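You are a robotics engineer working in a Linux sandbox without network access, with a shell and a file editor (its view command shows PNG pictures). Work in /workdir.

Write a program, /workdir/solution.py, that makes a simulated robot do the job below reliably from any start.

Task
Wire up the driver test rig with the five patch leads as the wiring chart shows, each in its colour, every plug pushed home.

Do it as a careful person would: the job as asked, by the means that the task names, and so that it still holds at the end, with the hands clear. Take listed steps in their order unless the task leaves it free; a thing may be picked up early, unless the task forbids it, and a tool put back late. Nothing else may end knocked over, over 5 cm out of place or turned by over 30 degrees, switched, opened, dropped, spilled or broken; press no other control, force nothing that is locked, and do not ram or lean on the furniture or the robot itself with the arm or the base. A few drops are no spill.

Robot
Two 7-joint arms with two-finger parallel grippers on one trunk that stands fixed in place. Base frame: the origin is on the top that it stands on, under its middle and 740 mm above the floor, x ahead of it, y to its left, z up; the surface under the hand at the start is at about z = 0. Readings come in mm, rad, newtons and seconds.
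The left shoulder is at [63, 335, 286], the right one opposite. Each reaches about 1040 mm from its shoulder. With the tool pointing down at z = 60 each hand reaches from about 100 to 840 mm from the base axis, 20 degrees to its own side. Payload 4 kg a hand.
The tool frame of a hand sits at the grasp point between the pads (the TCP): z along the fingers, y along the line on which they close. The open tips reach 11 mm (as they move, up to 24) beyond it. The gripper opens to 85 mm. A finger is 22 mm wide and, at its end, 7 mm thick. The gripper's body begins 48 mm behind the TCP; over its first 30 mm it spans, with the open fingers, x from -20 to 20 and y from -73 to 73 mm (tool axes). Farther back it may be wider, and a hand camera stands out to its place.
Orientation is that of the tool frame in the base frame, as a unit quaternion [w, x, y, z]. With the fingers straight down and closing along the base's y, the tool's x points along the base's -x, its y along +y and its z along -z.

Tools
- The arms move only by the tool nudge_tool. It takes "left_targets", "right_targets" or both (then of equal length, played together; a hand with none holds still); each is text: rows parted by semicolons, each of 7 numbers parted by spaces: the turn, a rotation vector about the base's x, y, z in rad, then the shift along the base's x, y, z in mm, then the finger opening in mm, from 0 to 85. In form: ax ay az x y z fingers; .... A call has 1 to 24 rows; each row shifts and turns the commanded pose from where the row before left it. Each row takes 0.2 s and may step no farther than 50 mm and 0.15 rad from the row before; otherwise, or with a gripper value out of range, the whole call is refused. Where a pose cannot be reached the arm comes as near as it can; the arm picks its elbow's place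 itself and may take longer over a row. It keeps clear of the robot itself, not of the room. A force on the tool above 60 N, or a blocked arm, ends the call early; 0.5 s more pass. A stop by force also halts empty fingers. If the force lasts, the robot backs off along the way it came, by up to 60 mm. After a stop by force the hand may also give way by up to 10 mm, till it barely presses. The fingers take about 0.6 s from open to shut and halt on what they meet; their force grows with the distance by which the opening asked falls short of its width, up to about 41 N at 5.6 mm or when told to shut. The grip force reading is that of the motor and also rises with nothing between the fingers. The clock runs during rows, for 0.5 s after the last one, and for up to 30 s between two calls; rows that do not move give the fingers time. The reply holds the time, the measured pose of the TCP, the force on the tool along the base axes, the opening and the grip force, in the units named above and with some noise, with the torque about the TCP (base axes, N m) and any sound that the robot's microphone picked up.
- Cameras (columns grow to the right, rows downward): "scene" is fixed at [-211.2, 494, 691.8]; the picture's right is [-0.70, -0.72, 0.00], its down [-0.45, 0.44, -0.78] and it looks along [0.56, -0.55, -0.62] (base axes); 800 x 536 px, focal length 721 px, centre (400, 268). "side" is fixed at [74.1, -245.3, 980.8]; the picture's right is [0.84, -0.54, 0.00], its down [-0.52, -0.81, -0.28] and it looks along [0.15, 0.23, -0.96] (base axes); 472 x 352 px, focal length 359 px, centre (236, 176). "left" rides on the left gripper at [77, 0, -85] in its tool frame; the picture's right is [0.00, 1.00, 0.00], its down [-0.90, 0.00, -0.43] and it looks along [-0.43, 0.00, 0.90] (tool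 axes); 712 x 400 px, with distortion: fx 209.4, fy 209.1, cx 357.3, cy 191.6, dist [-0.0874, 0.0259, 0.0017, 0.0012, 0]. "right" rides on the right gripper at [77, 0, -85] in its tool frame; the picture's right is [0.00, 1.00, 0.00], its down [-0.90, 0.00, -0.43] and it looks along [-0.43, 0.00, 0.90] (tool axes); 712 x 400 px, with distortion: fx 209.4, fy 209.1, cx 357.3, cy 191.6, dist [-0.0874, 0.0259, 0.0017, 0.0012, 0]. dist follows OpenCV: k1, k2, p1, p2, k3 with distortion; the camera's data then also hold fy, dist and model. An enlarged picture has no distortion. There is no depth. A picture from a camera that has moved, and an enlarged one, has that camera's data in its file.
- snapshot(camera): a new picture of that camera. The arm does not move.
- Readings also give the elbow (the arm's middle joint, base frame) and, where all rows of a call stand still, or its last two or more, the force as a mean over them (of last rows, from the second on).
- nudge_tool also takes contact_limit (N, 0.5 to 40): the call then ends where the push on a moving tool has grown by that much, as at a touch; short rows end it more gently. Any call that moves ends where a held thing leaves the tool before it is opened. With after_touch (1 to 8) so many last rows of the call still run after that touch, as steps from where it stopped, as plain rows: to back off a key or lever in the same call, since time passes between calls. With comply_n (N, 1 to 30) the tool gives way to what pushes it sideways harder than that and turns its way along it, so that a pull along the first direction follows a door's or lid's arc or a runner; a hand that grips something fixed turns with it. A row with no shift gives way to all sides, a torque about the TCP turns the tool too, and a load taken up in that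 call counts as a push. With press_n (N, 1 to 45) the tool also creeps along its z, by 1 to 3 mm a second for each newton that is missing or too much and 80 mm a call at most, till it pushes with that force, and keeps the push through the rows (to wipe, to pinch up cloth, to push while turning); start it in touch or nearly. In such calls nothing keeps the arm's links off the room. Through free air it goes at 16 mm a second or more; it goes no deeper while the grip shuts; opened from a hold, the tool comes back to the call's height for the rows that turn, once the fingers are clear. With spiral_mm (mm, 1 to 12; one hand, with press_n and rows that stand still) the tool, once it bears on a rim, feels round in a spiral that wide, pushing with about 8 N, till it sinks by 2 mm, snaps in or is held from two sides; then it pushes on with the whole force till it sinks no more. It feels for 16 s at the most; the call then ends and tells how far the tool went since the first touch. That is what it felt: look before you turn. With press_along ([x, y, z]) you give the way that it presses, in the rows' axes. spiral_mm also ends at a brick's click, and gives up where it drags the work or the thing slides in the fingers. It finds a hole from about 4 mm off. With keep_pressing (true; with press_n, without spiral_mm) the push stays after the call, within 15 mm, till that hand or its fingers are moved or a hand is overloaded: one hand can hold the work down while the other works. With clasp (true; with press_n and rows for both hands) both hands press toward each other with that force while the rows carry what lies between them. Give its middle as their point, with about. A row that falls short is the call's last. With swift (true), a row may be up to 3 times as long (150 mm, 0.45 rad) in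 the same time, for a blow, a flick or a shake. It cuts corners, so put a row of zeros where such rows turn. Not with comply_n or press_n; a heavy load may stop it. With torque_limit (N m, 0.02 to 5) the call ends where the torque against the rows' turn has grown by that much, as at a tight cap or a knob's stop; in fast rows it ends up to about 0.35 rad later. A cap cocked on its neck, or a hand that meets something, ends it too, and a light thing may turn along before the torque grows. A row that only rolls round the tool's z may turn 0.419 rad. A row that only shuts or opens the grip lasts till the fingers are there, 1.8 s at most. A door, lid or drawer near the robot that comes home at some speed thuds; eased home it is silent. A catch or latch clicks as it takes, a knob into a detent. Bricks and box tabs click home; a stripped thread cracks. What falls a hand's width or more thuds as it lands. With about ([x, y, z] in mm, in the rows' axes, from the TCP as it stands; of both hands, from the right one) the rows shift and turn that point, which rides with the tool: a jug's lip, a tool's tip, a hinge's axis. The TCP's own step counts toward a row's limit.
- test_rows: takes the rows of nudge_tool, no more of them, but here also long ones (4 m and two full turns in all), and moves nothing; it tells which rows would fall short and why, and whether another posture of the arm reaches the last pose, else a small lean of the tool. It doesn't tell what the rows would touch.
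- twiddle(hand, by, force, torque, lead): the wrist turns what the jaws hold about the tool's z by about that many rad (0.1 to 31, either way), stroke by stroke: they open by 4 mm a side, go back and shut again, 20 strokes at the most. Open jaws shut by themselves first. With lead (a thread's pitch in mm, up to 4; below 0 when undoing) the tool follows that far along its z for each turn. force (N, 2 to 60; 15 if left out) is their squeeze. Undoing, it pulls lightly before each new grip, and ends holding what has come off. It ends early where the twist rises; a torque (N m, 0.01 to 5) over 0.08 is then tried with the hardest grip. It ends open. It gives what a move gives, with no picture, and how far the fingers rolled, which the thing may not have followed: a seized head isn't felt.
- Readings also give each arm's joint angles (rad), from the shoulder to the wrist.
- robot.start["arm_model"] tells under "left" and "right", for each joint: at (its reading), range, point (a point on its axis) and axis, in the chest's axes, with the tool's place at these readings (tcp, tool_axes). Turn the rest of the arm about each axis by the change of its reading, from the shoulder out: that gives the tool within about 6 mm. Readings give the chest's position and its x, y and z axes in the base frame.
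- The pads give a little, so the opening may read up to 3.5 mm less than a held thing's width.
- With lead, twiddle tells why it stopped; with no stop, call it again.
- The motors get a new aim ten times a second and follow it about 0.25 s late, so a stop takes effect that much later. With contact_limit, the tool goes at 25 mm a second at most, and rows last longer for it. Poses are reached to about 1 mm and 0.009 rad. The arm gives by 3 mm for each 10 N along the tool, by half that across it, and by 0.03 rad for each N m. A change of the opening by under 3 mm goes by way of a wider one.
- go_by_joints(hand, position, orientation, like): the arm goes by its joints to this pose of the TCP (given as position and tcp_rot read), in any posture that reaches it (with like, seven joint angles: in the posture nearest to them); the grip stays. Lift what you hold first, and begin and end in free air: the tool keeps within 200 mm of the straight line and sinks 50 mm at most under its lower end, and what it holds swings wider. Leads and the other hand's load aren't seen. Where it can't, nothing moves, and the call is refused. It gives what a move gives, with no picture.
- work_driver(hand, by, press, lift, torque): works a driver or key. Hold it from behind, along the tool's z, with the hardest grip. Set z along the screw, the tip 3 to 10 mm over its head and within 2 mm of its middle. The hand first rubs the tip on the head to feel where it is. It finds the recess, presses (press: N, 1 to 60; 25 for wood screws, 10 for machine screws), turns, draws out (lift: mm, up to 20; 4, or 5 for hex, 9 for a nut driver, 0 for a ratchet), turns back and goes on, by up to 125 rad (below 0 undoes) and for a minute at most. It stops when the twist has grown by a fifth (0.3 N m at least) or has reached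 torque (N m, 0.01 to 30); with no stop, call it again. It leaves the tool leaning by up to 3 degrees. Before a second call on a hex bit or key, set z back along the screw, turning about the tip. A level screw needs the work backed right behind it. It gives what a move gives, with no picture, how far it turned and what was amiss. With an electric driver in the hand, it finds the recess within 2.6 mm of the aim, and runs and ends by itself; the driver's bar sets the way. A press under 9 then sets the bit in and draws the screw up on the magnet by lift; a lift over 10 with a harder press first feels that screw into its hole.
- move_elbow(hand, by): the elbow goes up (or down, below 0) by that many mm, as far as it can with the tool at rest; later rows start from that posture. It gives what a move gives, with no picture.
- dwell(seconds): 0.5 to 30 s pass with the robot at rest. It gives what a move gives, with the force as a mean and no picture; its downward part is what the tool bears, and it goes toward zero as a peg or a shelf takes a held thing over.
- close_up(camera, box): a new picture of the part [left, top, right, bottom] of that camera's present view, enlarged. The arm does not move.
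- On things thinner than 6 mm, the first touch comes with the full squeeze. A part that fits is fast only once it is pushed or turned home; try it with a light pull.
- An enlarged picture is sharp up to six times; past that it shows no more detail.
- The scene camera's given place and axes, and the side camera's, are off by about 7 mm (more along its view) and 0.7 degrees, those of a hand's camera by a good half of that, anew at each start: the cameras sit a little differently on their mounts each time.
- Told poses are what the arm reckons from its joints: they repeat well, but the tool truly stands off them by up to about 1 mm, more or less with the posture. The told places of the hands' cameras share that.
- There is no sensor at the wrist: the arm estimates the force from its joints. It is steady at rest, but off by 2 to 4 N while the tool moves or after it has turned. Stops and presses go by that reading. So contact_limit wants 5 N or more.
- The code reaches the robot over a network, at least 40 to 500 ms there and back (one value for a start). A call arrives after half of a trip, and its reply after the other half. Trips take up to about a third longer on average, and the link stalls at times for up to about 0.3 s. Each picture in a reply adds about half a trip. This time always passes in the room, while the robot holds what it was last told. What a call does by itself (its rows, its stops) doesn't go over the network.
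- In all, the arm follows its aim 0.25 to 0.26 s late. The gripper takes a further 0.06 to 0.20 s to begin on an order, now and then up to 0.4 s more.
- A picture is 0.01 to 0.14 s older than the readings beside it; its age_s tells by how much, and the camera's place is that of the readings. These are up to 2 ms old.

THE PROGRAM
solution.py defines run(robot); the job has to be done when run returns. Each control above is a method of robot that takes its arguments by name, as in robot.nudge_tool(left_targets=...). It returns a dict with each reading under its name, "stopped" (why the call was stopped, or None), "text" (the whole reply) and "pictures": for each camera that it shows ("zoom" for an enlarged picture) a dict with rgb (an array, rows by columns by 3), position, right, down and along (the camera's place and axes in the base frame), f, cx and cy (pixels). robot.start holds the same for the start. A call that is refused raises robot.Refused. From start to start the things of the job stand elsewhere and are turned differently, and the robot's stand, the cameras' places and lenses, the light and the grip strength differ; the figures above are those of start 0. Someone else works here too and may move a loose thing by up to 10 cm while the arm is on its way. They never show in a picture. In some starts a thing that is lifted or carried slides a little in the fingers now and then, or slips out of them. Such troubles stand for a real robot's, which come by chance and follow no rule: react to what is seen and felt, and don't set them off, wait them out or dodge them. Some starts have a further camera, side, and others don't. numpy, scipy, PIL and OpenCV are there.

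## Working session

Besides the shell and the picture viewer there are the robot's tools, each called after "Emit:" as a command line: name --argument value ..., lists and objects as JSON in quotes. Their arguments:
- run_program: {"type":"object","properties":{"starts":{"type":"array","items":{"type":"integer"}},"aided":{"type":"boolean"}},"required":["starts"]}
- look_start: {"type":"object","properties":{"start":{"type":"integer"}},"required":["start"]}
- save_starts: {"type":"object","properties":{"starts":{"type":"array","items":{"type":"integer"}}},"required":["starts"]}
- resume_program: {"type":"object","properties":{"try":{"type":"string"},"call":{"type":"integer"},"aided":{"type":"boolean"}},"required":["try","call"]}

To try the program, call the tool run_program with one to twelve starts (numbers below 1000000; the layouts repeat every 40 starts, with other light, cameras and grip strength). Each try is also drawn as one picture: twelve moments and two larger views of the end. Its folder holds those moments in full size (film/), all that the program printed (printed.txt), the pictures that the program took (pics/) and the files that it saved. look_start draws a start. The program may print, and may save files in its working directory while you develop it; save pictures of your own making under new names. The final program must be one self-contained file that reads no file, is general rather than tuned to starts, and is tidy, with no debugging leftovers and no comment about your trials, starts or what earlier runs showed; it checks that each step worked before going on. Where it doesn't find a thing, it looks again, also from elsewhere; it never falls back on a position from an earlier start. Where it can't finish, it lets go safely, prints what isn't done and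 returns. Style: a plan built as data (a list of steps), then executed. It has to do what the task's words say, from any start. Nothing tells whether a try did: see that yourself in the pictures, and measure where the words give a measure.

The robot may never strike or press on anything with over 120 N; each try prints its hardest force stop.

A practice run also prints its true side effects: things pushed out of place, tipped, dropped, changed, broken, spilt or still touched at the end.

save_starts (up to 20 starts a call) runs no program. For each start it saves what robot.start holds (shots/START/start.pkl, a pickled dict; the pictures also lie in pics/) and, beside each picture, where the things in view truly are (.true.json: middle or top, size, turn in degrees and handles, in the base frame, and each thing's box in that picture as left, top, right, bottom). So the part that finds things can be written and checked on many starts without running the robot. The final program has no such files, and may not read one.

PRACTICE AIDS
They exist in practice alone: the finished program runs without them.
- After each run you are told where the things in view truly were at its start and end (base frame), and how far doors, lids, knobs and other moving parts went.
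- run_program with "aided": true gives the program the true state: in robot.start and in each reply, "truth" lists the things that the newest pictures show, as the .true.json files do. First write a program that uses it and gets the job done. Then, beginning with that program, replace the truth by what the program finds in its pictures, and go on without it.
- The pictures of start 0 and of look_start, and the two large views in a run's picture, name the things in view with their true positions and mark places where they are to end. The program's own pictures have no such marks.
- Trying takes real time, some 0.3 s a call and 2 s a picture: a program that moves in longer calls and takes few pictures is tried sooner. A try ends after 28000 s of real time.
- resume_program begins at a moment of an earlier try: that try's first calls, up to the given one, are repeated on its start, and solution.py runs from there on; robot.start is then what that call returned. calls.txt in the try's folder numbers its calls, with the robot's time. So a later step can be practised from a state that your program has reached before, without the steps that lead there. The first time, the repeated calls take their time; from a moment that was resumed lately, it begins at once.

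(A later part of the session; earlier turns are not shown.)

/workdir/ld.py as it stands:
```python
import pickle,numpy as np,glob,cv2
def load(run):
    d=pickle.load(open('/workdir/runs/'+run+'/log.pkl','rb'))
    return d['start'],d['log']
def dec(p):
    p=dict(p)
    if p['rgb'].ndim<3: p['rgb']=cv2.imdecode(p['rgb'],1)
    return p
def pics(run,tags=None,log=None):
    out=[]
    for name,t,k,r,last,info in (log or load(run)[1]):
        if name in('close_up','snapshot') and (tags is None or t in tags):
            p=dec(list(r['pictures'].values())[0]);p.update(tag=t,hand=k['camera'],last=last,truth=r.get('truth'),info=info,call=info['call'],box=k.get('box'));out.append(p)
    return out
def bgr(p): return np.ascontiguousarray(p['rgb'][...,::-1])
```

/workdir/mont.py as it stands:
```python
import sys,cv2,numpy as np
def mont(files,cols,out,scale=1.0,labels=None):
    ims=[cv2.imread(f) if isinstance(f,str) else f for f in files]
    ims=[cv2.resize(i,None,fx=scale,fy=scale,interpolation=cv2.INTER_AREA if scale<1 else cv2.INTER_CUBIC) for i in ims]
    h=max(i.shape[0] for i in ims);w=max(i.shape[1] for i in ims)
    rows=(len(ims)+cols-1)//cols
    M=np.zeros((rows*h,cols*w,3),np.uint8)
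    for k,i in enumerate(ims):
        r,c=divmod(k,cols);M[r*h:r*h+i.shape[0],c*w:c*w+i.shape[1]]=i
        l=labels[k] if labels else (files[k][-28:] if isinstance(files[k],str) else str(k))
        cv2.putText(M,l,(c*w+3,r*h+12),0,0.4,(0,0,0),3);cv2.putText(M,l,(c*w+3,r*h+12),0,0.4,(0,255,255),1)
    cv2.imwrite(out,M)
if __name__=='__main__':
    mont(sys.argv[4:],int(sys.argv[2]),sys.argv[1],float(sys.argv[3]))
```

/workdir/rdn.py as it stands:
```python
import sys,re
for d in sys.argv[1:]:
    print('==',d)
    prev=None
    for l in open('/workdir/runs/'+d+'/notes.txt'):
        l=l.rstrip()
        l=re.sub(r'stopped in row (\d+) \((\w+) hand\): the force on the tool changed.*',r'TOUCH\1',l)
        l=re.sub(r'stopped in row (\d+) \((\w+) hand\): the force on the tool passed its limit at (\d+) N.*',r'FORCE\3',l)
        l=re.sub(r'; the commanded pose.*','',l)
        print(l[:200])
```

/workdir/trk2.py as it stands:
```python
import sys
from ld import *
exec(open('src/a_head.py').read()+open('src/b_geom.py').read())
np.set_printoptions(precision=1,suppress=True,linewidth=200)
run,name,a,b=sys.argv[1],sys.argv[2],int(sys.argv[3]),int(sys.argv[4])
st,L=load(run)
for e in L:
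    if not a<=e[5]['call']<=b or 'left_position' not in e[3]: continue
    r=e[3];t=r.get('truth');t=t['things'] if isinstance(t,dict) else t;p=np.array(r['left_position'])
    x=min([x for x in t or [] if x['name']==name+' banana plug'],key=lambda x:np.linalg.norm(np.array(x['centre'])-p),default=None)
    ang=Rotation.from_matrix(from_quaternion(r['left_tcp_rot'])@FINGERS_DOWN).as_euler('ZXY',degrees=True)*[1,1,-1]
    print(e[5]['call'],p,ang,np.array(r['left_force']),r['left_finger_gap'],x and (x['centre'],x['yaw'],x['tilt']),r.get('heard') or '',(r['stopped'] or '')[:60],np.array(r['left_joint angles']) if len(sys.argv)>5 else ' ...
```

```bash
cd /workdir; python3 trk2.py 016_start11001 blue 63 78; python3 trk2.py 016_start2014 yellow 298 314; python3 - <<'E'
from ld import *
from mont import mont
ims=[];lab=[]
for run,c in(('016_start11001',66),('016_start2014',301),('016_start2014',272)):
    p=min(pics(run,['aim']),key=lambda p:abs(p['call']-c));ims.append(bgr(p));lab.append(run)
ims.append(cv2.imread(sorted(glob.glob('runs/016_start11001/film/*'))[-1]));lab.append('end')
mont(ims,2,'tmp/a.png',1.0,lab)
E
```

```text
63 [ 246.5 -103.9   25.6] [121.1   0.1   3.2] [ 0.9  1.1 -1. ] 11.5 ([242.0, -96.0, 6.0], 31.0, 90)   
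64 [ 247.3 -105.2   95.5] [121.1   0.1   3.2] [2.1 1.5 0.3] 11.5 ([242.0, -97.0, 76.0], 31.0, 90)   
65 [ 351.8 -179.3   56.1] [ 0.2 -0.   3.2] [-2.7 -1.5  1.2] 12.0 ([360.0, -179.0, 37.0], -90.0, 90)   
67 [ 392.3 -179.2   56.3] [-0.3  0.   3.2] [-4.3 -1.1  1.3] 11.5 ([401.0, -179.0, 37.0], -90.0, 90)   
68 [ 405.3 -178.9   55.5] [-0.2  0.   3. ] [-3.  -0.2  1.1] 11.5 ([414.0, -179.0, 36.0], -90.0, 90)   
69 [ 411.3 -178.9   56. ] [-0.3  0.5  2.3] [-14.3   9.5   4.3] 11.5 ([420.0, -179.0, 36.0], -91.0, 89)   
70 [ 412.2 -178.7   56.2] [-0.8  0.2  1.7] [-21.5   2.4   3.9] 11.5 ([420.0, -179.0, 37.0], -92.0, 89)   
71 [ 413.4 -178.7   55.2] [-1.   0.5  1.1] [-25.6   4.    3.7] 11.5 ([421.0, -179.0, 36.0], -91.0, 90) snap  
72 [ 413.8 -178.6   55.2] [-1.3  0.5  0.7] [-31.5   4.8   1.5] 11.5 ([421.0, -179.0, 36.0], -91.0, 90)   
73 [ 413.2 -177.9   55.6] [-1.  -0.4  2.3] [-4.6 -7.  -7.1] 11.5 ([420.0, -178.0, 36.0], -92.0, 90)   
74 [ 413.1 -178.1   55.5] [-0.7 -0.3  2.8] [-2.8 -4.3 -3.7] 11.5 ([420.0, -178.0, 36.0], -91.0, 90)   
75 [ 413.  -178.2   55.4] [-0.6 -0.2  2.8] [-1.1 -3.4 -4.3] 11.5 ([420.0, -178.0, 36.0], -91.0, 90)   
76 [ 413.  -178.3   55.4] [-0.6 -0.3  2.8] [-1.9  0.5 -0.4] 24.0 ([420.0, -179.0, 36.0], -91.0, 90)   
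77 [ 408.6 -176.7   76.8] [-0.2 -0.1  3.1] [ 0.4 -0.3 -0.5] 24.0 ([420.0, -178.0, 36.0], -91.0, 90)   
78 [ 387.9 -176.4  146.9] [-0.2 -0.2  3.1] [-0.1 -1.2 -0.1] 24.0 ([420.0, -178.0, 36.0], -91.0, 90)   
298 [290.4 151.5  26.8] [73.2  0.7  2.8] [-5.5  2.1  6.3] 12.0 ([291.0, 155.0, 8.0], -122.0, 80)   
299 [293.3 149.   95.7] [73.3 -0.   2.7] [-2.5  0.4  1.3] 12.0 ([294.0, 152.0, 77.0], -119.0, 80)   
300 [334.7 328.9  55.9] [ 0.2 -0.   3.2] [-0.9  3.3  1.6] 12.0 ([338.0, 329.0, 38.0], 168.0, 80)   
302 [347.  328.5  62. ] [-0.2 -0.1  2.5] [0.  1.2 3. ] 12.0 ([350.0, 328.0, 43.0], 168.0, 80)   
303 [356.9 329.4  60.3] [-0.2  0.   1.7] [-5.5  1.  -0.6] 12.0 ([360.0, 329.0, 42.0], 169.0, 79)   
304 [357.7 329.4  59.2] [-0.3  0.   2.6] [-7.5  1.1  9.5] 12.0 ([361.0, 329.0, 41.0], 168.0, 80)   
305 [358.3 329.4  59.3] [-0.3  0.   2.4] [-10.7   0.7  13.1] 12.0 ([362.0, 329.0, 41.0], 168.0, 80)   
306 [363.3 329.4  59.4] [-0.2  0.1  1.1] [-20.2  -3.    4.7] 12.0 ([366.0, 329.0, 41.0], 167.0, 79)   
307 [364.4 329.5  58.2] [-0.3  0.1 -0. ] [-29.3   0.7   6.5] 12.0 ([366.0, 329.0, 40.0], 159.0, 81)   
308 [370.7 329.4  56.4] [-0.2  0.1  0.1] [-29.5  -0.3  -4.7] 11.5 ([371.0, 329.0, 38.0], 124.0, 85) snap  
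309 [370.8 329.4  56.3] [0.  0.2 0.3] [-34.   -2.2  -1.4] 11.5 ([371.0, 329.0, 38.0], 122.0, 85)   
310 [370.8 329.2  55.8] [-0.1  0.   1.7] [ -1.4   3.5 -12.3] 11.5 ([371.0, 329.0, 37.0], 114.0, 87)   
311 [370.6 329.2  55.6] [-0.1  0.   2.1] [-3.9  2.2 -4.5] 11.5 ([371.0, 329.0, 37.0], 111.0, 87)   
312 [370.5 329.2  55.4] [-0.2 -0.1  2.5] [ 0.6 -0.4 -3.5] 11.5 ([371.0, 329.0, 37.0], 109.0, 88)   
313 [369.9 329.4  56.4] [-0.2 -0.1  2.5] [1.7 2.2 0. ] 24.3 ([371.0, 329.0, 36.0], 96.0, 89)   
314 [363.  329.5  76.5] [-0.2  0.   2.6] [1.1 1.  0.9] 24.0 ([371.0, 329.0, 36.0], 96.0, 89)   
```

View /workdir/tmp/a.png

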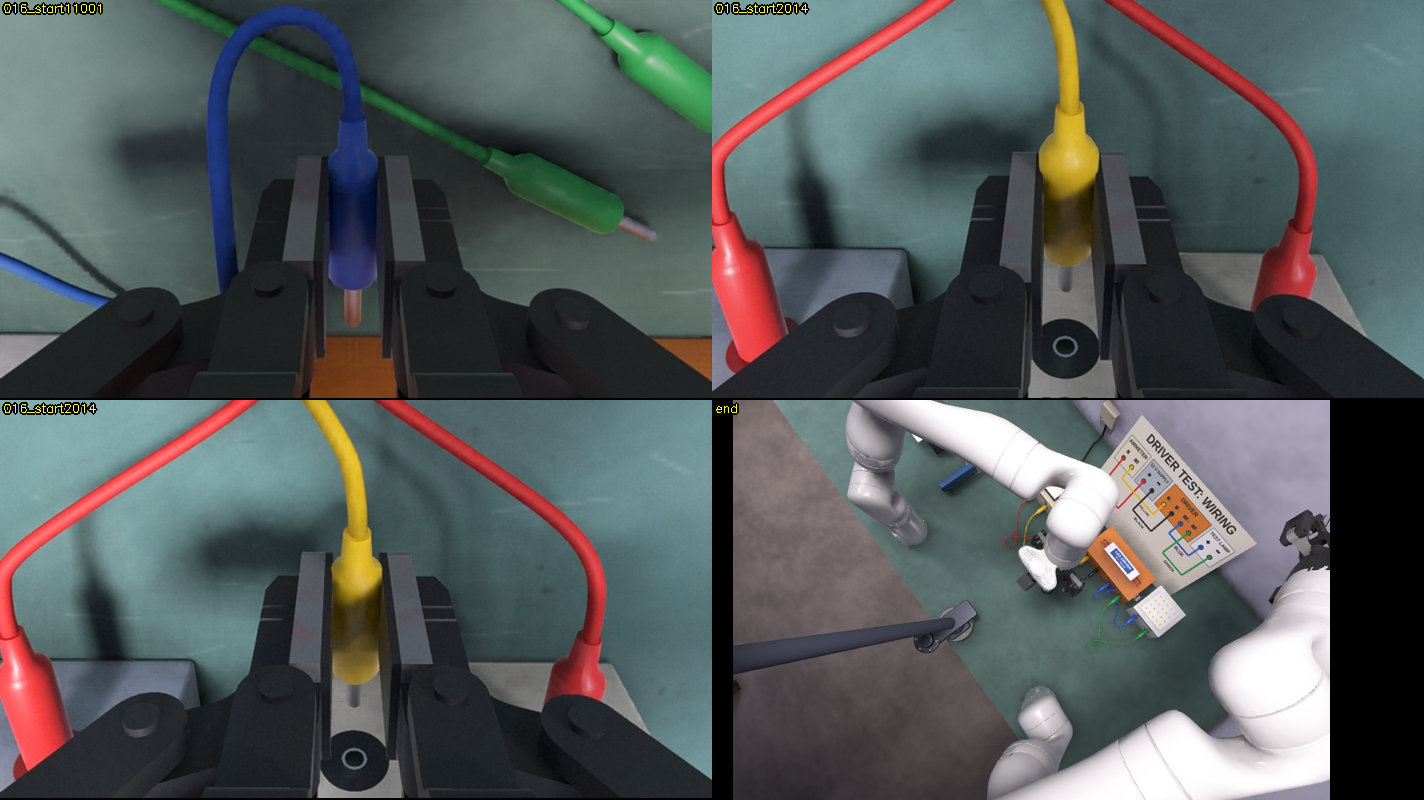

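```bash
cd /workdir; python3 rdn.py 016_start3018 | sed -n '/order/,$p' | cut -c1-150 | grep -v " push 15 "
```

```text
21 t28 order [green red yellow blue black] {'blue': {'yellow', 'black'}, 'black': {'yellow', 'blue'}}
21 t28 choose green [[[ 319.2 -206.8] 88.2 1.45] [[ 361. -207.7] 88.2 1.42]] 0.36
23 t34 grasp (plug green [ 321.5 -206.6] 88.2 1.50) cost 0.42 firm True
26 t40 grip [ 321.2 -216.3 25.8 88.2 3. 0. ] 32 gap 11.2
26 t40 landing 9 [0.83 [ 233.5 -168. ]]
29 t49 held [ 0.9 0.5 -0.6] 0.64
31 t53 enter 9 rise 1.00 roll -14.0 depth 7.87 [-3.5 -0.6 2. ] gap 11.2 tilt 3.68
32 t55 push 14 depth 17.2 [-7.9 4.9 2.3] snap False gap 11.2
41 t67 choose green [[[ 196.9 -165.6] 130.0 1.44]] 0.52
43 t73 grasp (plug green [ 199. -165.2] 130.0 1.50) cost 0.06 firm True
46 t79 grip [ 205.1 -172.5 25.8 130. 3. 0. ] 24 gap 11.2
49 t86 held [ 1.5 0.2 -0.4] 0.71
51 t90 enter 7 rise 1.00 roll 0.00 depth 6.58 [-2.3 1.6 -1.2] gap 11.2 tilt 3.16
52 t92 push 14 depth 17.7 [-10.4 5.5 2. ] snap False gap 11.2
61 t104 choose red [[[129.7 200.4] 116.7 1.41] [[ 92.3 181.6] 117.3 1.39]] 2.85
63 t110 grasp (plug red [ 95.3 180. ] 117.3 1.45) cost 0.00 firm False
66 t116 grip [102. 167. 27.7 117.3 22. 0. ] 24 gap 11.2
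66 t116 landing None [0.00 [333.8 171.9]]
67 t138 put down [157.7 84.3 29.7 117.3 22. 0. ]
75 t154 choose red [[[145.9 101.7] 148.2 1.40] [[306.3 138.4] 50.6 1.30]] 0.76
77 t158 grasp (plug red [306.9 136.8] 50.0 1.50) cost 0.29 firm True
80 t164 grip [300.7 129.5 25.8 50. 3. 0. ] 32 gap 11.2
80 t164 landing 2 [0.05 [233.7 112. ]]
83 t184 held [-0.6 1.8 3. ] 0.61
85 t189 enter 2 rise 1.00 roll 0.00 depth 5.56 [-8.3 0.9 1.1] gap 11.2 tilt 3.00
86 t191 push 14 depth 11.5 [-18.7 0.1 7.5] None False gap 11.2
87 t193 push 20 depth 16.2 [-23.2 3.9 5. ] snap False gap 11.2
96 t205 choose red [[[225.6 105.2] 140.6 1.42]] 1.15
99 t212 grasp (plug red [229. 104.8] 141.8 1.50) cost 0.03 firm True
102 t218 grip [236.6 98.9 25.8 141.8 3. 0. ] 24 gap 11.2
106 t226 held [ 1.1 0.2 -1. ] 0.70
108 t231 enter 0 rise 1.00 roll 0.00 depth 6.36 [-3.7 1.7 -0.8] gap 11.2 tilt 4.12
109 t233 push 14 depth 17.8 [-11.4 2.8 3.9] snap False gap 11.2
120 t249 choose yellow [[[261.6 -13.5] 101.8 1.44] [[221.6 -18.9] 104.5 1.43]] 0.42
122 t255 grasp (plug yellow [223.7 -19.7] 103.9 1.50) cost 0.04 firm True
125 t261 grip [226. -29.1 25.8 103.9 3. 0. ] 24 gap 11.2
125 t261 landing 4 [0.00 [193.7 52.1]]
128 t283 held [ 1.1 0.2 -0.6] 0.74
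130 t287 enter 4 rise 1.00 roll 0.00 depth 7.31 [-3.9 1.1 -2.2] gap 11.2 tilt 3.70
131 t289 push 14 depth 17.1 [-10. 1.5 2.7] snap False gap 11.2
140 t300 choose yellow [[[196.7 20. ] 130.0 1.42]] 0.53
142 t307 grasp (plug yellow [199.8 19.5] 130.0 1.50) cost 0.07 firm True
145 t312 grip [205.9 12.2 25.8 130. 3. 0. ] 24 gap 11.2
148 t319 held [ 0.6 0.5 -1. ] 0.69
150 t324 enter 1 rise 1.00 roll 0.00 depth 6.03 [-3.7 2.3 1.7] gap 11.2 tilt 3.98
151 t326 push 14 depth 17.0 [-13.3 2.2 6.2] snap False gap 11.2
161 t339 choose blue [[[372. 9.9] 68.2 1.39] [[334.9 25.4] 72.1 1.17]] 0.79
163 t344 grasp (plug blue [374.7 9.7] 68.8 1.46) cost 0.02 firm True
166 t350 grip [370.4 -1.2 27.1 68.8 12. 0. ] 24 gap 11.2
166 t350 landing 8 [0.00 [ 213.5 -168. ]]
167 t357 stopped TOUCH7
167 t357 holding the arm was stopped on its way 11.2 [333.3 -37.8 153.9 55.2 10.7 0.1]
168 t358 put down [312. -52.2 29.1 68.8 12. 0. ]
169 t361 short [-1. -2. 8.3 -0.1 -0.4 -0.1] [-2.5 3.1 15.1] [ 1.1 0.8 -0. 1.7 0.2 0.8 0.7] [312. -52.2 29.1 68.8 12. 0. ]
170 t362 TROUBLE the arm was stopped on its way
177 t371 DOUBT {1, 4} {0: 1.5, 1: 2.5, 2: 1.0, 3: inf, 4: 7.0, 5: inf, 6: inf, 7: 3.0, 8: inf, 9: 1.5}
177 t371 choose blue [[[315.9 -40.8] 70.6 1.13] [[298.8 -75.2] 44.5 0.89]] 3.97
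179 t377 grasp (plug blue [316.7 -38.5] 72.4 1.23) cost 3.55 firm True
181 t381 descent stopped [-0.2 -0.3 1.6]
183 t383 grip [314.7 -44.8 25.8 72.4 3. 0. ] 32 gap 11.2
183 t383 landing None [0.58 [313.8 172. ]]
184 t392 stopped TOUCH8
184 t392 holding the arm was stopped on its way 11.2 [334. 7.9 165.8 55.8 3.7 -0.3]
185 t393 put down [293.3 31. 27.8 72.4 3. 0. ]
186 t397 TROUBLE the arm was stopped on its way
193 t406 DOUBT {1, 4} {0: 1.0, 1: 2.0, 2: 1.0, 3: inf, 4: 7.0, 5: inf, 6: inf, 7: 2.0, 8: inf, 9: 3.0}
193 t406 choose blue [[[291. 40.6] 77.3 1.27] [[278.2 -43.4] 79.4 0.87]] 1.26
195 t411 TROUBLE the plug is not where it was seen
199 t416 DOUBT {1, 4} {0: 1.0, 1: 2.5, 2: 1.5, 3: inf, 4: 6.0, 5: inf, 6: inf, 7: 3.0, 8: inf, 9: 2.5}
199 t416 choose blue [[[291.1 40.2] 77.3 1.27] [[270.5 -80.7] -100.6 0.86]] 1.88
201 t421 grasp (plug blue [290.6 39.1] 80.6 1.40) cost 0.32 firm True
204 t427 grip [289. 29.6 25.8 80.6 3. 0. ] 32 gap 11.2
204 t427 landing 8 [0.00 [ 193.4 -187.9]]
207 t450 held [ 3.8 6. 14.8] 0.37
209 t455 enter 8 rise 1.00 roll -7.00 depth 2.63 [-6.5 1.6 2.2] gap 11.2 tilt 3.00
210 t457 lever 3.58 [-7.4 1. -1.5] gap 11.2
211 t458 levered 3.76 [-10.5 2.4 -0.6] gap 11.2
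212 t460 push 14 depth 5.15 [-26.2 5.2 1.8] None False gap 11.2
213 t462 push 20 depth 11.2 [-31.8 1.7 -3. ] None False gap 11.2
214 t464 push 27 depth 16.4 [-0.8 -1.1 0.6] None True gap 11.2
214 t464 PULL 8
215 t468 holding the plug did not snap home 11.2 [ 365.9 -304.6 32.5 -1.5 0.4 -6. ]
216 t469 put down [ 332.7 -268.9 27.8 50.6 3. 0. ]
218 t475 TROUBLE the plug did not snap home
225 t484 DOUBT {1, 4} {0: 0.5, 1: 2.0, 2: 1.0, 3: inf, 4: 6.5, 5: inf, 6: inf, 7: 3.0, 8: inf, 9: 3.0}
225 t484 choose blue [[[ 338.3 -271.4] 35.5 1.17] [[ 209.5 -378.1] 178.8 1.12]] 1.41
228 t492 TROUBLE the plug is not where it was seen
233 t501 DOUBT {1, 4} {0: 0.5, 1: 2.0, 2: 1.0, 3: inf, 4: 6.5, 5: inf, 6: inf, 7: 2.5, 8: inf, 9: 3.0}
233 t501 choose blue [[[ 338.1 -271.4] 35.5 1.16] [[ 209.4 -378.1] 178.8 1.12]] 3.42
236 t509 TROUBLE the plug is not where it was seen
241 t518 DOUBT {1, 4} {0: 1.0, 1: 2.0, 2: 1.0, 3: inf, 4: 6.5, 5: inf, 6: inf, 7: 2.5, 8: inf, 9: 2.5}
241 t518 choose blue [[[ 338.1 -271.6] 35.5 1.16] [[ 209.5 -378.3] 179.4 1.12]] 5.41
243 t522 grasp (plug blue [ 339.9 -262.8] 35.5 1.44) cost 1.89 firm True
246 t528 grip [ 329.6 -270.1 25.8 35.5 3. 0. ] 32 gap 11.6
246 t528 landing 8 [0.00 [ 233.5 -168. ]]
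249 t549 held [1.2 6.8 0.6] 0.36
251 t553 enter 8 rise 1.00 roll -7.00 depth 6.32 [-4.6 1.4 0.7] gap 11.6 tilt 3.00
252 t556 push 14 depth 7.50 [-18.3 6.2 3.5] None False gap 11.6
253 t558 push 20 depth 10.7 [-25.6 4.1 -2.7] None False gap 12.0
254 t559 push 27 depth 18.4 [-28.6 4.5 -0.4] None False gap 12.0
258 t565 PULL 8
259 t568 holding the plug did not snap home 11.6 [ 369.2 -301.6 46.2 0.3 3. -7.2]
260 t570 put down [ 312.6 -228.6 27.8 35.5 3. 0. ]
262 t575 TROUBLE the plug did not snap home
269 t583 DOUBT {1, 4} {0: 1.0, 1: 2.0, 2: 1.0, 3: inf, 4: 6.0, 5: inf, 6: inf, 7: 2.0, 8: inf, 9: 3.0}
269 t583 choose blue [[[ 320.4 -229.8] 27.9 1.18] [[ 267. -258.4] 58.2 0.86]] 1.19
271 t588 TROUBLE the plug is not where it was seen
275 t592 DOUBT {1, 4} {0: 0.5, 1: 2.5, 2: 1.0, 3: inf, 4: 6.5, 5: inf, 6: inf, 7: 1.5, 8: inf, 9: 2.0}
275 t592 choose blue [[[ 320.5 -229.7] 27.8 1.19] [[ 266. -259.7] 57.9 0.87]] 3.16
277 t597 TROUBLE the plug is not where it was seen
281 t601 DOUBT {1, 4} {0: 0.5, 1: 2.5, 2: 1.0, 3: inf, 4: 6.0, 5: inf, 6: inf, 7: 2.0, 8: inf, 9: 2.5}
281 t601 choose blue [[[ 320.4 -229.7] 27.9 1.19] [[ 266. -259.7] 58.5 0.87]] 3.24
283 t605 grasp (plug blue [ 322.5 -223.3] 27.6 1.42) cost 0.45 firm True
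286 t611 grip [ 314. -227.8 25.8 27.6 3. 0. ] 32 gap 11.2
286 t611 landing 8 [0.00 [ 233.5 -168. ]]
289 t632 held [-0.6 8. 3.4] 0.43
291 t636 enter 8 rise 1.00 roll -7.00 depth 7.78 [-2.5 -1.6 -1.6] gap 11.2 tilt 3.00
292 t638 lever 8.00 [-2.6 -1.8 -4.3] gap 11.2
293 t639 levered 7.98 [-2.4 -1.4 -4.3] gap 11.2
294 t641 push 14 depth 14.7 [-13.2 4. 0.2] None False gap 11.2
295 t642 push 20 depth 14.8 [-18.8 4.3 -1.3] None False gap 11.2
296 t644 push 27 depth 15.1 [-26.3 6.7 2.7] None False gap 11.2
298 t648 PULL 8
299 t651 holding the plug did not snap home 11.2 [ 371.5 -300.5 47.5 -0.2 2.8 -7.1]
300 t652 put down [ 292.5 -188.5 27.8 27.6 3. 0. ]
302 t657 TROUBLE the plug did not snap home
309 t665 DOUBT {1, 4} {0: 0.5, 1: 2.0, 2: 1.0, 3: inf, 4: 6.5, 5: inf, 6: inf, 7: 2.0, 8: inf, 9: 4.0}
309 t665 choose black [[[ 357.9 -374.4] 99.4 1.32] [[ 317.6 -379.7] 98.2 1.24]] 3.00
311 t671 grasp (plug black [ 320.3 -383.2] 97.6 1.44) cost 0.14 firm False
314 t676 grip [ 320.9 -387.1 27.6 97.6 -20. 0. ] 24 gap 11.2
314 t676 landing None [-0.00 [ 173.5 -147.9]]
315 t697 put down [ 296.4 -280.8 29.6 67.6 -20. 0. ]
323 t710 DOUBT {1, 4} {0: 1.0, 1: 2.5, 2: 1.0, 3: inf, 4: 6.5, 5: inf, 6: inf, 7: 2.0, 8: inf, 9: 3.0}
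323 t710 choose black [[[ 298.3 -270.2] 38.2 1.30] [[ 211.4 -222.3] 105.1 1.20]] 0.38
325 t714 grasp (plug black [ 300.7 -269.6] 37.6 1.21) cost 0.77 firm True
328 t720 grip [ 290.7 -277.3 25.8 37.6 3. 0. ] 32 gap 11.2
328 t720 landing 5 [-0.00 [193.6 12.1]]
331 t745 held [ 0.9 0.8 -3.8] 0.70
333 t750 enter 5 rise 1.00 roll 0.00 depth 7.03 [-3.4 -0.9 -1.9] gap 10.8 tilt 6.63
334 t752 push 14 depth 18.6 [-10. 1.3 1.5] snap False gap 10.8
343 t763 DOUBT {1, 4} {0: 1.0, 1: 2.0, 2: 1.5, 3: inf, 4: 6.5, 5: 2.5, 6: inf, 7: 1.5, 8: inf, 9: 3.0}
343 t763 choose black [[[191.7 -6.7] -138.2 1.34]] 0.90
346 t773 grasp (plug black [194.4 -6.7] -137.3 1.34) cost 0.24 firm True
349 t779 grip [201.5 -0.2 25.8 222.7 3. 0. ] 32 gap 11.2
353 t789 held [0.7 0. 2.2] 0.65
355 t794 enter 3 rise 1.00 roll 0.00 depth 7.46 [-5.8 3.3 0.3] gap 11.2 tilt 3.00
356 t796 push 14 depth 15.0 [-14.8 2.8 6.4] None False gap 11.2
357 t797 push 20 depth 17.0 [-15.6 4.9 2. ] snap False gap 11.2
367 t812 DOUBT {1, 4} {0: 1.5, 1: 2.5, 2: 1.5, 3: 0.0, 4: 5.5, 5: 12.5, 6: inf, 7: 1.5, 8: inf, 9: 2.0}
367 t812 FEEL 1
371 t821 grip [407.6 128. 55.4 -0.1 3. 0. ] 26 gap 11.2
372 t823 push 14 depth 12.9 [-15.7 3. 5.8] None False gap 11.2
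373 t824 push 18 depth 13.6 [-23.3 -0.4 4.4] None False gap 10.8
382 t837 DOUBT {4} {0: 1.5, 1: 2.0, 2: 1.5, 3: -1.0, 4: 6.0, 5: 15.5, 6: inf, 7: 1.5, 8: inf, 9: 3.0}
382 t837 FEEL 4
386 t845 grip [404.4 -76.7 55.4 -0.1 3. 0. ] 26 gap 12.0
387 t847 push 14 depth 15.0 [-15.9 3.7 4.2] None False gap 11.6
388 t848 push 18 depth 15.0 [-18.6 3.2 2.6] None False gap 11.6
396 t858 choose blue [[[ 282.2 -173.6] 36.7 1.26] [[ 284.7 -191.1] 21.2 1.18]] 7.24
398 t866 short [ 3.2 3.3 58.2 -3.8 -0.4 -0.1] [ 5.1 2.5 -5.2] [ 1.7 0.8 0.6 1. -0.5 1.4 -1.1] [ 147.5 -270.1 134.7 180. 3. 0. ]
398 t866 TROUBLE the arm fell short of its pose
403 t874 choose blue [[[ 282.2 -173.4] 36.7 1.27] [[ 284.7 -191.1] 21.2 1.20]] 7.24
406 t886 TROUBLE the cable is not where it was seen
411 t896 choose blue [[[ 281.9 -173.5] 36.7 1.26] [[ 284.4 -191. ] 21.1 1.21]] 7.21
414 t906 grasp (cable blue [ 180. -293.1] 30.0 0.85) cost 0.11 firm False
417 t911 grip [ 180.7 -292.8 24.8 210. 3. 0. ] 20 gap 2.50
417 t911 landing None [0.00 [213.6 -28. ]]
419 t934 put down [ 254.3 -267.5 27.8 210. 3. 0. ]
429 t956 choose blue [[[ 300.9 -118. ] 39.4 1.43] [[ 320.7 -165.6] 14.9 1.36]] 0.30
431 t959 grasp (plug blue [ 322.2 -165.8] 16.1 1.50) cost 0.70 firm True
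434 t965 grip [ 313. -168.5 25.8 16.1 3. 0. ] 32 gap 11.2
434 t965 landing 8 [0.00 [ 193.4 -187.9]]
437 t986 held [1.1 0.2 0. ] 0.67
439 t990 enter 8 rise 1.00 roll -7.00 depth 6.34 [-2.9 1.7 -0.3] gap 11.2 tilt 3.05
440 t993 push 14 depth 17.8 [-11.2 5.2 4.1] snap False gap 11.2
449 t1004 choose blue [[[ 219.4 -225.6] 96.7 1.45]] 0.51
451 t1010 grasp (plug blue [ 221.7 -224.7] 96.7 1.49) cost 0.19 firm True
454 t1015 grip [ 222.8 -234.3 25.8 96.7 3. 0. ] 24 gap 11.6
457 t1021 held [0.9 0.5 2. ] 0.69
459 t1026 enter 6 rise 1.00 roll 0.00 depth 6.63 [-4.3 0.5 0.7] gap 11.6 tilt 3.00
460 t1028 push 14 depth 17.2 [-8.9 2.8 3.8] snap False gap 11.6
```

```bash
cd /workdir; python3 trk2.py 016_start3018 blue 200 219 | cut -c1-160; python3 trk2.py 016_start3018 blue 284 300| cut -c1-160; python3 - <<'E'
from ld import *
from mont import mont
ims=[];lab=[]
P=pics('016_start3018',['aim','hover'])
for c in (163,179,195,201,207,228,243,249,271,283,289,431):
    p=min(P,key=lambda p:abs(p['call']-c));ims.append(cv2.resize(bgr(p),(600,340)));lab.append(str(p['call']))
mont(ims,3,'tmp/a.png',1.0,lab)
E
```

```text
200 [292.2  50.4 136.4] [77.1  0.1  2.7] [ 1.9  0.6 -1.3] 84.7 ([290.0, 36.0, 20.0], 176.0, 104)   
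202 [289.3  27.8  48.4] [80.5  0.3  3.2] [1.2 1.3 0.9] 31.9 ([290.0, 36.0, 20.0], 176.0, 104)   
203 [288.   30.1  26. ] [80.5  0.3  3.2] [ 1.4 -1.1 -0.2] 31.9 ([290.0, 36.0, 20.0], 176.0, 104)   
204 [288.7  29.2  26. ] [80.5  0.3  3.2] [ 0.5 -0.4  0.1] 11.2 ([290.0, 36.0, 20.0], 176.0, 104)   
205 [ 263.  -187.   399.9] [ 0.2 -0.1  3.2] [-4.2 -0.2  1.8] 11.2 ([270.0, -187.0, 394.0], 96.0, 104)   
206 [ 349.  -302.1   55. ] [-0.1 -7.1  2.9] [-4.5 -1.4  2.6] 11.2 ([356.0, -302.0, 49.0], 95.0, 103)   
208 [ 385.9 -302.9   41.2] [-0.2 -6.8  3.3] [-4.9 -1.8  0.8] 11.2 ([393.0, -303.0, 35.0], 95.0, 104)   
209 [ 393.9 -304.    40.6] [-0.3 -6.6  2.8] [-6.5  1.6  2.2] 11.2 ([401.0, -304.0, 34.0], 95.0, 103)   
210 [ 393.7 -302.5   47.7] [-0.3 -6.6  2.7] [-7.4  1.  -1.5] 11.2 ([401.0, -303.0, 41.0], 95.0, 103)   
211 [ 394.  -302.6   48. ] [-0.4 -6.4  2.2] [-10.5   2.4  -0.6] 11.2 ([401.0, -303.0, 42.0], 95.0, 103)   
212 [ 395.7 -303.2   45.2] [-0.7 -6.1  1.1] [-26.2   5.2   1.8] 11.2 ([403.0, -303.0, 39.0], 94.0, 102)   
213 [ 401.9 -303.9   38.3] [-1.3 -6.   0.6] [-31.8   1.7  -3. ] 11.2 ([407.0, -304.0, 32.0], 94.0, 104)   
214 [ 407.2 -304.5   32.5] [-1.5 -5.8  0.3] [-0.8 -1.1  0.6] 11.2 ([408.0, -304.0, 28.0], 99.0, 116)  stopped in row 5 (left hand): the arm was blocked (hand on
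215 [ 365.9 -304.6   32.5] [-1.5 -6.   0.4] [ 2.2 -1.2  0.6] 11.2 ([367.0, -304.0, 28.0], 99.0, 116)   
216 [ 366.1 -304.6   32.6] [-1.5 -6.   0.4] [ 1.9 -1.  -0.3] 11.2 ([367.0, -304.0, 28.0], 99.0, 116)   
217 [ 342.3 -300.3  100.9] [-1.6 -5.8  0.4] [ 1.8 -0.4 -3.2] 11.2 ([343.0, -300.0, 97.0], 99.0, 116)   
218 [ 334.  -270.    32.2] [50.6 -0.2  2.8] [4.2 1.6 2. ] 11.2 ([335.0, -269.0, 28.0], 151.0, 118)   
219 [ 333.6 -269.5   32.3] [50.6 -0.1  2.7] [ 4.4 -0.1 -2.7] 23.9 ([337.0, -264.0, 17.0], 125.0, 90)   
284 [ 312.6 -228.2   48.8] [27.6  0.3  3.3] [ 0.9  0.2 -1.2] 31.9 ([320.0, -224.0, 17.0], 117.0, 90)   
285 [ 313.8 -227.7   25.7] [27.6  0.3  3.3] [-0.4 -0.3  0.6] 31.9 ([320.0, -224.0, 17.0], 117.0, 90)   
286 [ 314.7 -227.4   26. ] [27.5 -0.1  3.2] [0.1 0.3 1.2] 11.2 ([320.0, -224.0, 17.0], 118.0, 90)   
287 [ 303.1 -168.2  399.1] [ 0.2 -0.   2.7] [-0.6  0.   0. ] 11.2 ([309.0, -168.0, 390.0], 90.0, 90)   
288 [ 349.8 -301.8   55.7] [-0.2 -6.8  3.2] [-1.  -1.5  0.5] 11.2 ([356.0, -302.0, 47.0], 90.0, 90)   
290 [ 390.2 -301.5   46.9] [-0.2 -7.1  2.8] [-1.6 -0.8  1.8] 11.2 ([397.0, -302.0, 38.0], 90.0, 90)   
291 [ 403.6 -302.2   45.3] [-0.2 -7.1  2.7] [-2.5 -1.6 -1.6] 11.2 ([410.0, -303.0, 36.0], 89.0, 89)   
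292 [ 403.8 -301.9   47. ] [-0.3 -7.1  2.5] [-2.6 -1.8 -4.3] 11.2 ([410.0, -302.0, 38.0], 84.0, 87)   
293 [ 403.8 -302.    47.1] [-0.1 -7.   2.4] [-2.4 -1.4 -4.3] 11.2 ([410.0, -302.0, 38.0], 84.0, 87)   
294 [ 410.6 -302.4   47.2] [-0.3 -6.8  2. ] [-13.2   4.    0.2] 11.2 ([416.0, -303.0, 38.0], 83.0, 86)   
295 [ 410.9 -302.4   47.3] [-0.5 -6.8  1.4] [-18.8   4.3  -1.3] 11.2 ([416.0, -303.0, 38.0], 83.0, 86)   
296 [ 411.3 -302.6   47.2] [-0.6 -6.6  1. ] [-26.3   6.7   2.7] 11.2 ([416.0, -303.0, 38.0], 84.0, 86)   
297 [ 410.5 -301.8   46.7] [-0.7 -7.4  2.1] [-4.5 -7.3 -5.1] 11.2 ([416.0, -302.0, 37.0], 84.0, 87)   
298 [ 410.4 -301.9   46.5] [-0.4 -7.3  2.3] [-1.9 -4.7 -3.4] 11.2 ([416.0, -302.0, 37.0], 85.0, 88)   
299 [ 371.5 -300.5   47.5] [-0.2 -7.1  2.8] [ 3.3 -1.4  0.6] 11.2 ([377.0, -301.0, 38.0], 82.0, 86)   
300 [ 371.6 -300.5   47.4] [-0.2 -7.1  2.8] [ 2.9 -1.   0.4] 11.2 ([377.0, -301.0, 38.0], 82.0, 86)   
```

View /workdir/tmp/a.png

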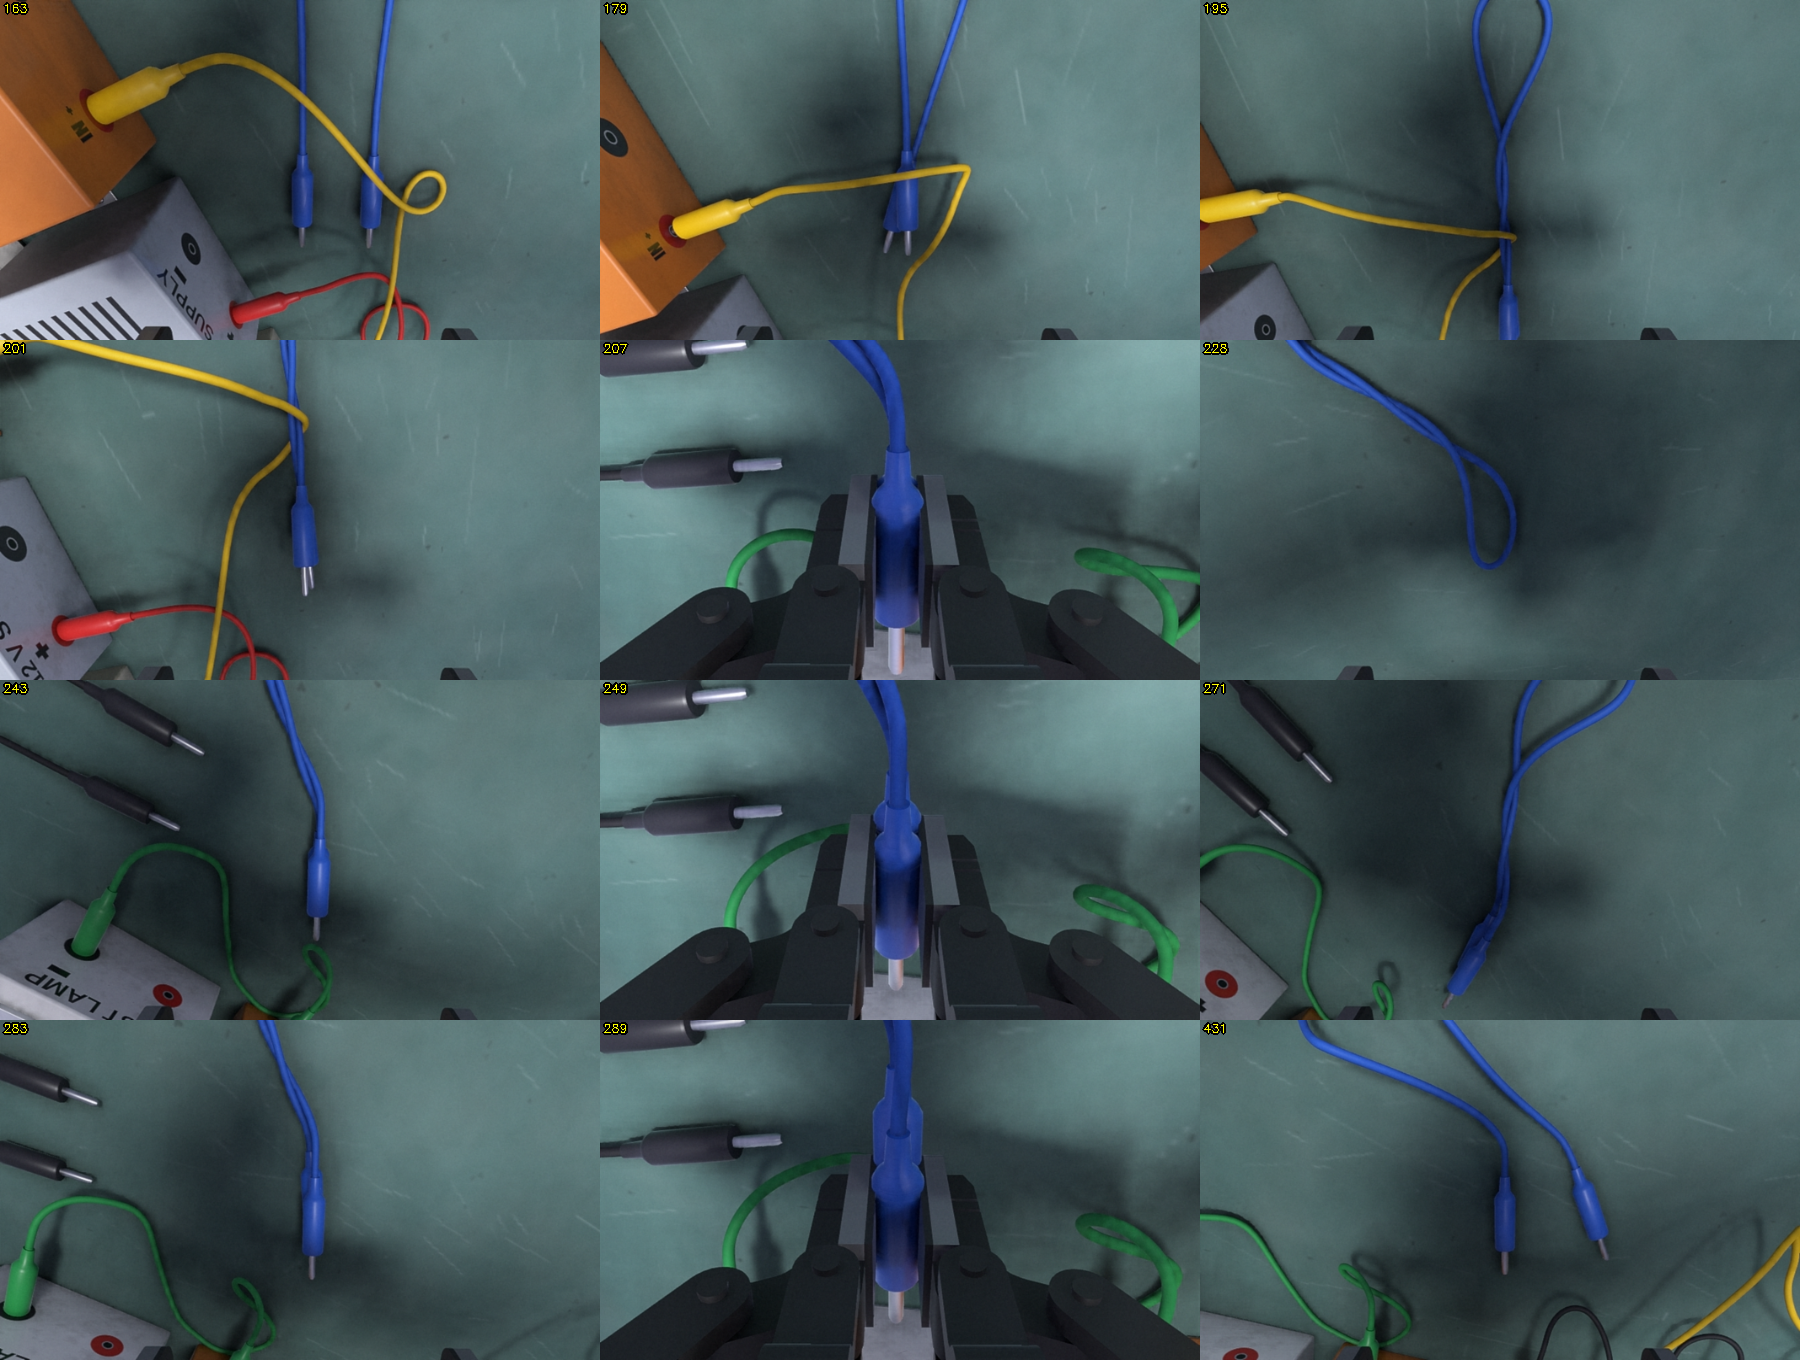

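```bash
cd /workdir; python3 rdn.py 016_start7035 | grep -B5 -A12 "stopped" | cut -c1-170; python3 rdn.py 016_start9031 | grep -B4 -A5 "stopped\|FEEL" | cut -c1-170; python3 rdn.py 016_start4022 | grep -B4 -A1 "landed" | cut -c1-150
```

```text
178 t418 push 15 depth 16.4 [-16.2 5.2 3.8] None False gap 11.2
187 t431 choose red [[[185.7 288.6] 109.4 1.37] [[146.1 275. ] 109.4 1.36]] 3.32
189 t438 grasp (plug red [145.3 277.7] 110.0 1.35) cost 0.00 firm False
192 t445 grip [151.2 261.6 27.5 110. 30. 0. ] 24 gap 11.2
192 t445 landing None [1.60 [226.2 -97.5]]
193 t453 stopped stopped in row 8 (left hand): the held thing left the tool
193 t453 holding the arm was stopped on its way 0.00 [181.5 185.1 146.1 91. 25.4 -0.1]
194 t455 TROUBLE the arm was stopped on its way
199 t463 choose red [[[185.9 289. ] 108.8 1.37] [[131.8 255.8] 113.3 1.36]] 3.24
201 t470 grasp (plug red [130.7 258.7] 114.5 1.34) cost 0.00 firm False
204 t477 grip [137.8 243. 27.5 114.5 30. 0. ] 24 gap 11.2
204 t477 landing None [1.57 [226.2 -97.5]]
205 t501 put down [151.1 71.1 29.5 114.5 30. 0. ]
213 t519 choose red [[[151.4 87.2] 96.7 1.44] [[217.2 -97.7] -26.1 1.39]] 0.49
215 t523 grasp (plug red [217.3 -97.4] -25.7 1.50) cost 0.15 firm True
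218 t530 grip [208.7 -93.3 25.8 -25.7 3. 0. ] 24 gap 11.2
218 t530 landing 2 [0.46 [166. 42.4]]
221 t552 held [-0.3 0. 0. ] 0.70
223 t558 enter 2 rise 1.00 roll 0.00 depth 8.63 [-4.2 0. 0.5] gap 11.2 tilt 3.22
224 t560 push 14 depth 16.5 [-8.2 3.1 3.6] snap False gap 11.2
120 t246 push 15 depth 17.5 [-15.4 1.1 1.7] None False gap 11.1
129 t257 choose yellow [[[218.5 64.3] 143.3 1.37]] 0.58
132 t265 grasp (plug yellow [219.3 65.1] 143.3 1.49) cost 0.06 firm True
135 t270 grip [227. 59.4 25.8 143.3 3. 0. ] 24 gap 11.1
137 t272 stopped stopped in row 1 (left hand): the held thing left the tool
137 t272 holding the arm was stopped on its way 0.00 [228.6 58.1 96.2 143.3 2.9 0.1]
138 t274 TROUBLE the arm was stopped on its way
143 t283 choose yellow [[[234.4 88.5] 131.5 1.35]] 0.53
145 t290 grasp (plug yellow [234.7 89.3] 133.9 1.50) cost 0.52 firm True
148 t295 grip [241.3 82.4 25.8 133.9 3. 0. ] 32 gap 11.1
152 t303 held [-0.9 0.2 0. ] 0.69
154 t308 enter 1 rise 1.00 roll 0.00 depth 7.69 [-3.7 -0.8 -1.8] gap 11.1 tilt 3.02
--
165 t325 choose black [[[ 269.2 -146.6] 107.3 1.18] [[230.1 -93.3] 143.3 1.14]] 0.75
167 t331 grasp (plug black [ 267.6 -140.2] 106.1 1.18) cost 1.22 firm True
170 t337 grip [ 271.1 -152.3 25.8 106.1 3. 0. ] 20 gap 11.1
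170 t337 landing 5 [-0.00 [254.3 92.4]]
171 t343 stopped TOUCH7
171 t343 holding the arm was stopped on its way 11.1 [ 284.7 -123.2 131.4 93.1 1.3 -0.7]
172 t344 put down [253.5 -88.4 27.8 46.1 3. 0. ]
173 t348 short [ 7.5 -5.8 6.1 0.5 -0.2 -1.2] [14.3 -6.6 3.6] [1.2 0.7 0. 1.8 0.1 0.6 1.1] [253.5 -88.4 27.8 46.1 3. 0. ]
174 t349 TROUBLE the arm was stopped on its way
181 t359 DOUBT {8, 9, 6, 7} {0: inf, 1: 0.5, 2: inf, 3: inf, 4: 0.5, 5: inf, 6: 3.0, 7: 0.0, 8: 1.5, 9: 1.5}
181 t359 choose black [[[244.3 -23.6] 116.7 1.23] [[272.5 -84.1] 51.2 1.00]] 0.65
183 t365 grasp (plug black [244.2 -23. ] 116.7 1.42) cost 0.20 firm True
186 t371 grip [248.5 -31.6 25.8 116.7 3. 0. ] 24 gap 11.1
186 t371 landing 5 [0.00 [214.3 72.4]]
--
269 t577 enter 0 rise 1.00 roll 0.00 depth 6.38 [-4.9 2.2 -2.5] gap 11.1 tilt 3.08
270 t579 push 14 depth 17.3 [-10.4 -1.5 1.2] snap False gap 11.1
271 t581 push 15 depth 17.4 [-15.1 -0.7 3.2] None False gap 11.1
281 t595 DOUBT {8, 9, 6, 7} {0: -0.5, 1: 1.0, 2: -1.0, 3: -1.0, 4: 1.0, 5: 4.5, 6: 3.5, 7: -1.0, 8: 1.5, 9: 1.0}
281 t595 FEEL 9
285 t604 grip [ 408.1 -255.7 56.1 -0. 3. 0. ] 26 gap 11.1
286 t606 push 14 depth 12.8 [-15.4 7.4 3.6] None False gap 11.1
287 t607 push 18 depth 13.2 [-20.7 6.1 4. ] None False gap 11.1
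296 t619 DOUBT {8, 6, 7} {0: 0.0, 1: 0.5, 2: -0.5, 3: -2.5, 4: 0.5, 5: 7.0, 6: 2.0, 7: 0.0, 8: 1.0, 9: 1.0}
296 t619 FEEL 7
300 t628 grip [ 408.1 -128.6 56.1 -0. 3. 0. ] 26 gap 11.1
301 t630 push 14 depth 12.8 [-17.4 6.3 5. ] None False gap 11.1
302 t631 push 18 depth 14.3 [-21.8 4.6 3.4] None False gap 11.1
311 t642 DOUBT {8, 6} {0: 0.0, 1: 1.0, 2: -0.5, 3: -2.5, 4: 0.5, 5: 1.5, 6: 2.5, 7: 1.0, 8: 2.5, 9: 1.5}
311 t642 FEEL 8
315 t653 grip [ 408.1 -203.6 56.1 -0. 3. 0. ] 26 gap 11.5
316 t655 push 14 depth 14.0 [-15.3 5.5 5.4] None False gap 11.1
317 t656 push 18 depth 14.3 [-18.9 4.5 3.3] None False gap 11.1
326 t667 DOUBT {6} {0: 0.0, 1: 0.5, 2: -0.5, 3: -1.0, 4: 1.0, 5: 11.0, 6: 2.5, 7: 0.5, 8: 0.5, 9: 1.5}
326 t667 FEEL 6
330 t675 grip [408.1 -79.5 56.1 -0. 3. 0. ] 26 gap 11.1
331 t677 push 14 depth 13.5 [-16.2 3.3 5.5] None False gap 11.1
332 t679 push 18 depth 14.1 [-22.9 3.2 3.1] None False gap 11.1
214 t456 push 15 depth 15.8 [-19.3 -0.4 4.8] None False gap 11.2
223 t467 choose yellow [[[212.1 99. ] 84.9 1.39] [[193.2 98.4] 70.6 1.33]] 3.14
225 t472 grasp (plug yellow [193.5 101.1] 70.0 1.50) cost 2.14 firm True
227 t476 descent stopped [-0.5 -0.5 5.6]
227 t476 TROUBLE the fingers landed on something
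233 t484 choose yellow [[[212.2 98.7] 84.9 1.41] [[192.9 98.2] 70.6 1.38]] 3.94
235 t489 grasp (plug yellow [212.8 101.9] 84.5 1.50) cost 3.76 firm True
237 t494 descent stopped [ 0.9 -1.2 4.3]
237 t494 TROUBLE the fingers landed on something
243 t501 choose yellow [[[212.9 99. ] 85.1 1.42] [[192.3 98.5] 71.8 1.37]] 4.26
245 t506 grasp (plug yellow [192.9 101.1] 71.2 1.50) cost 1.91 firm True
247 t511 descent stopped [-0.2 -0.4 6.2]
247 t511 TROUBLE the fingers landed on something
253 t518 choose yellow [[[212.7 98.9] 85.1 1.39] [[192. 98.6] 72.4 1.34]] 4.94
```

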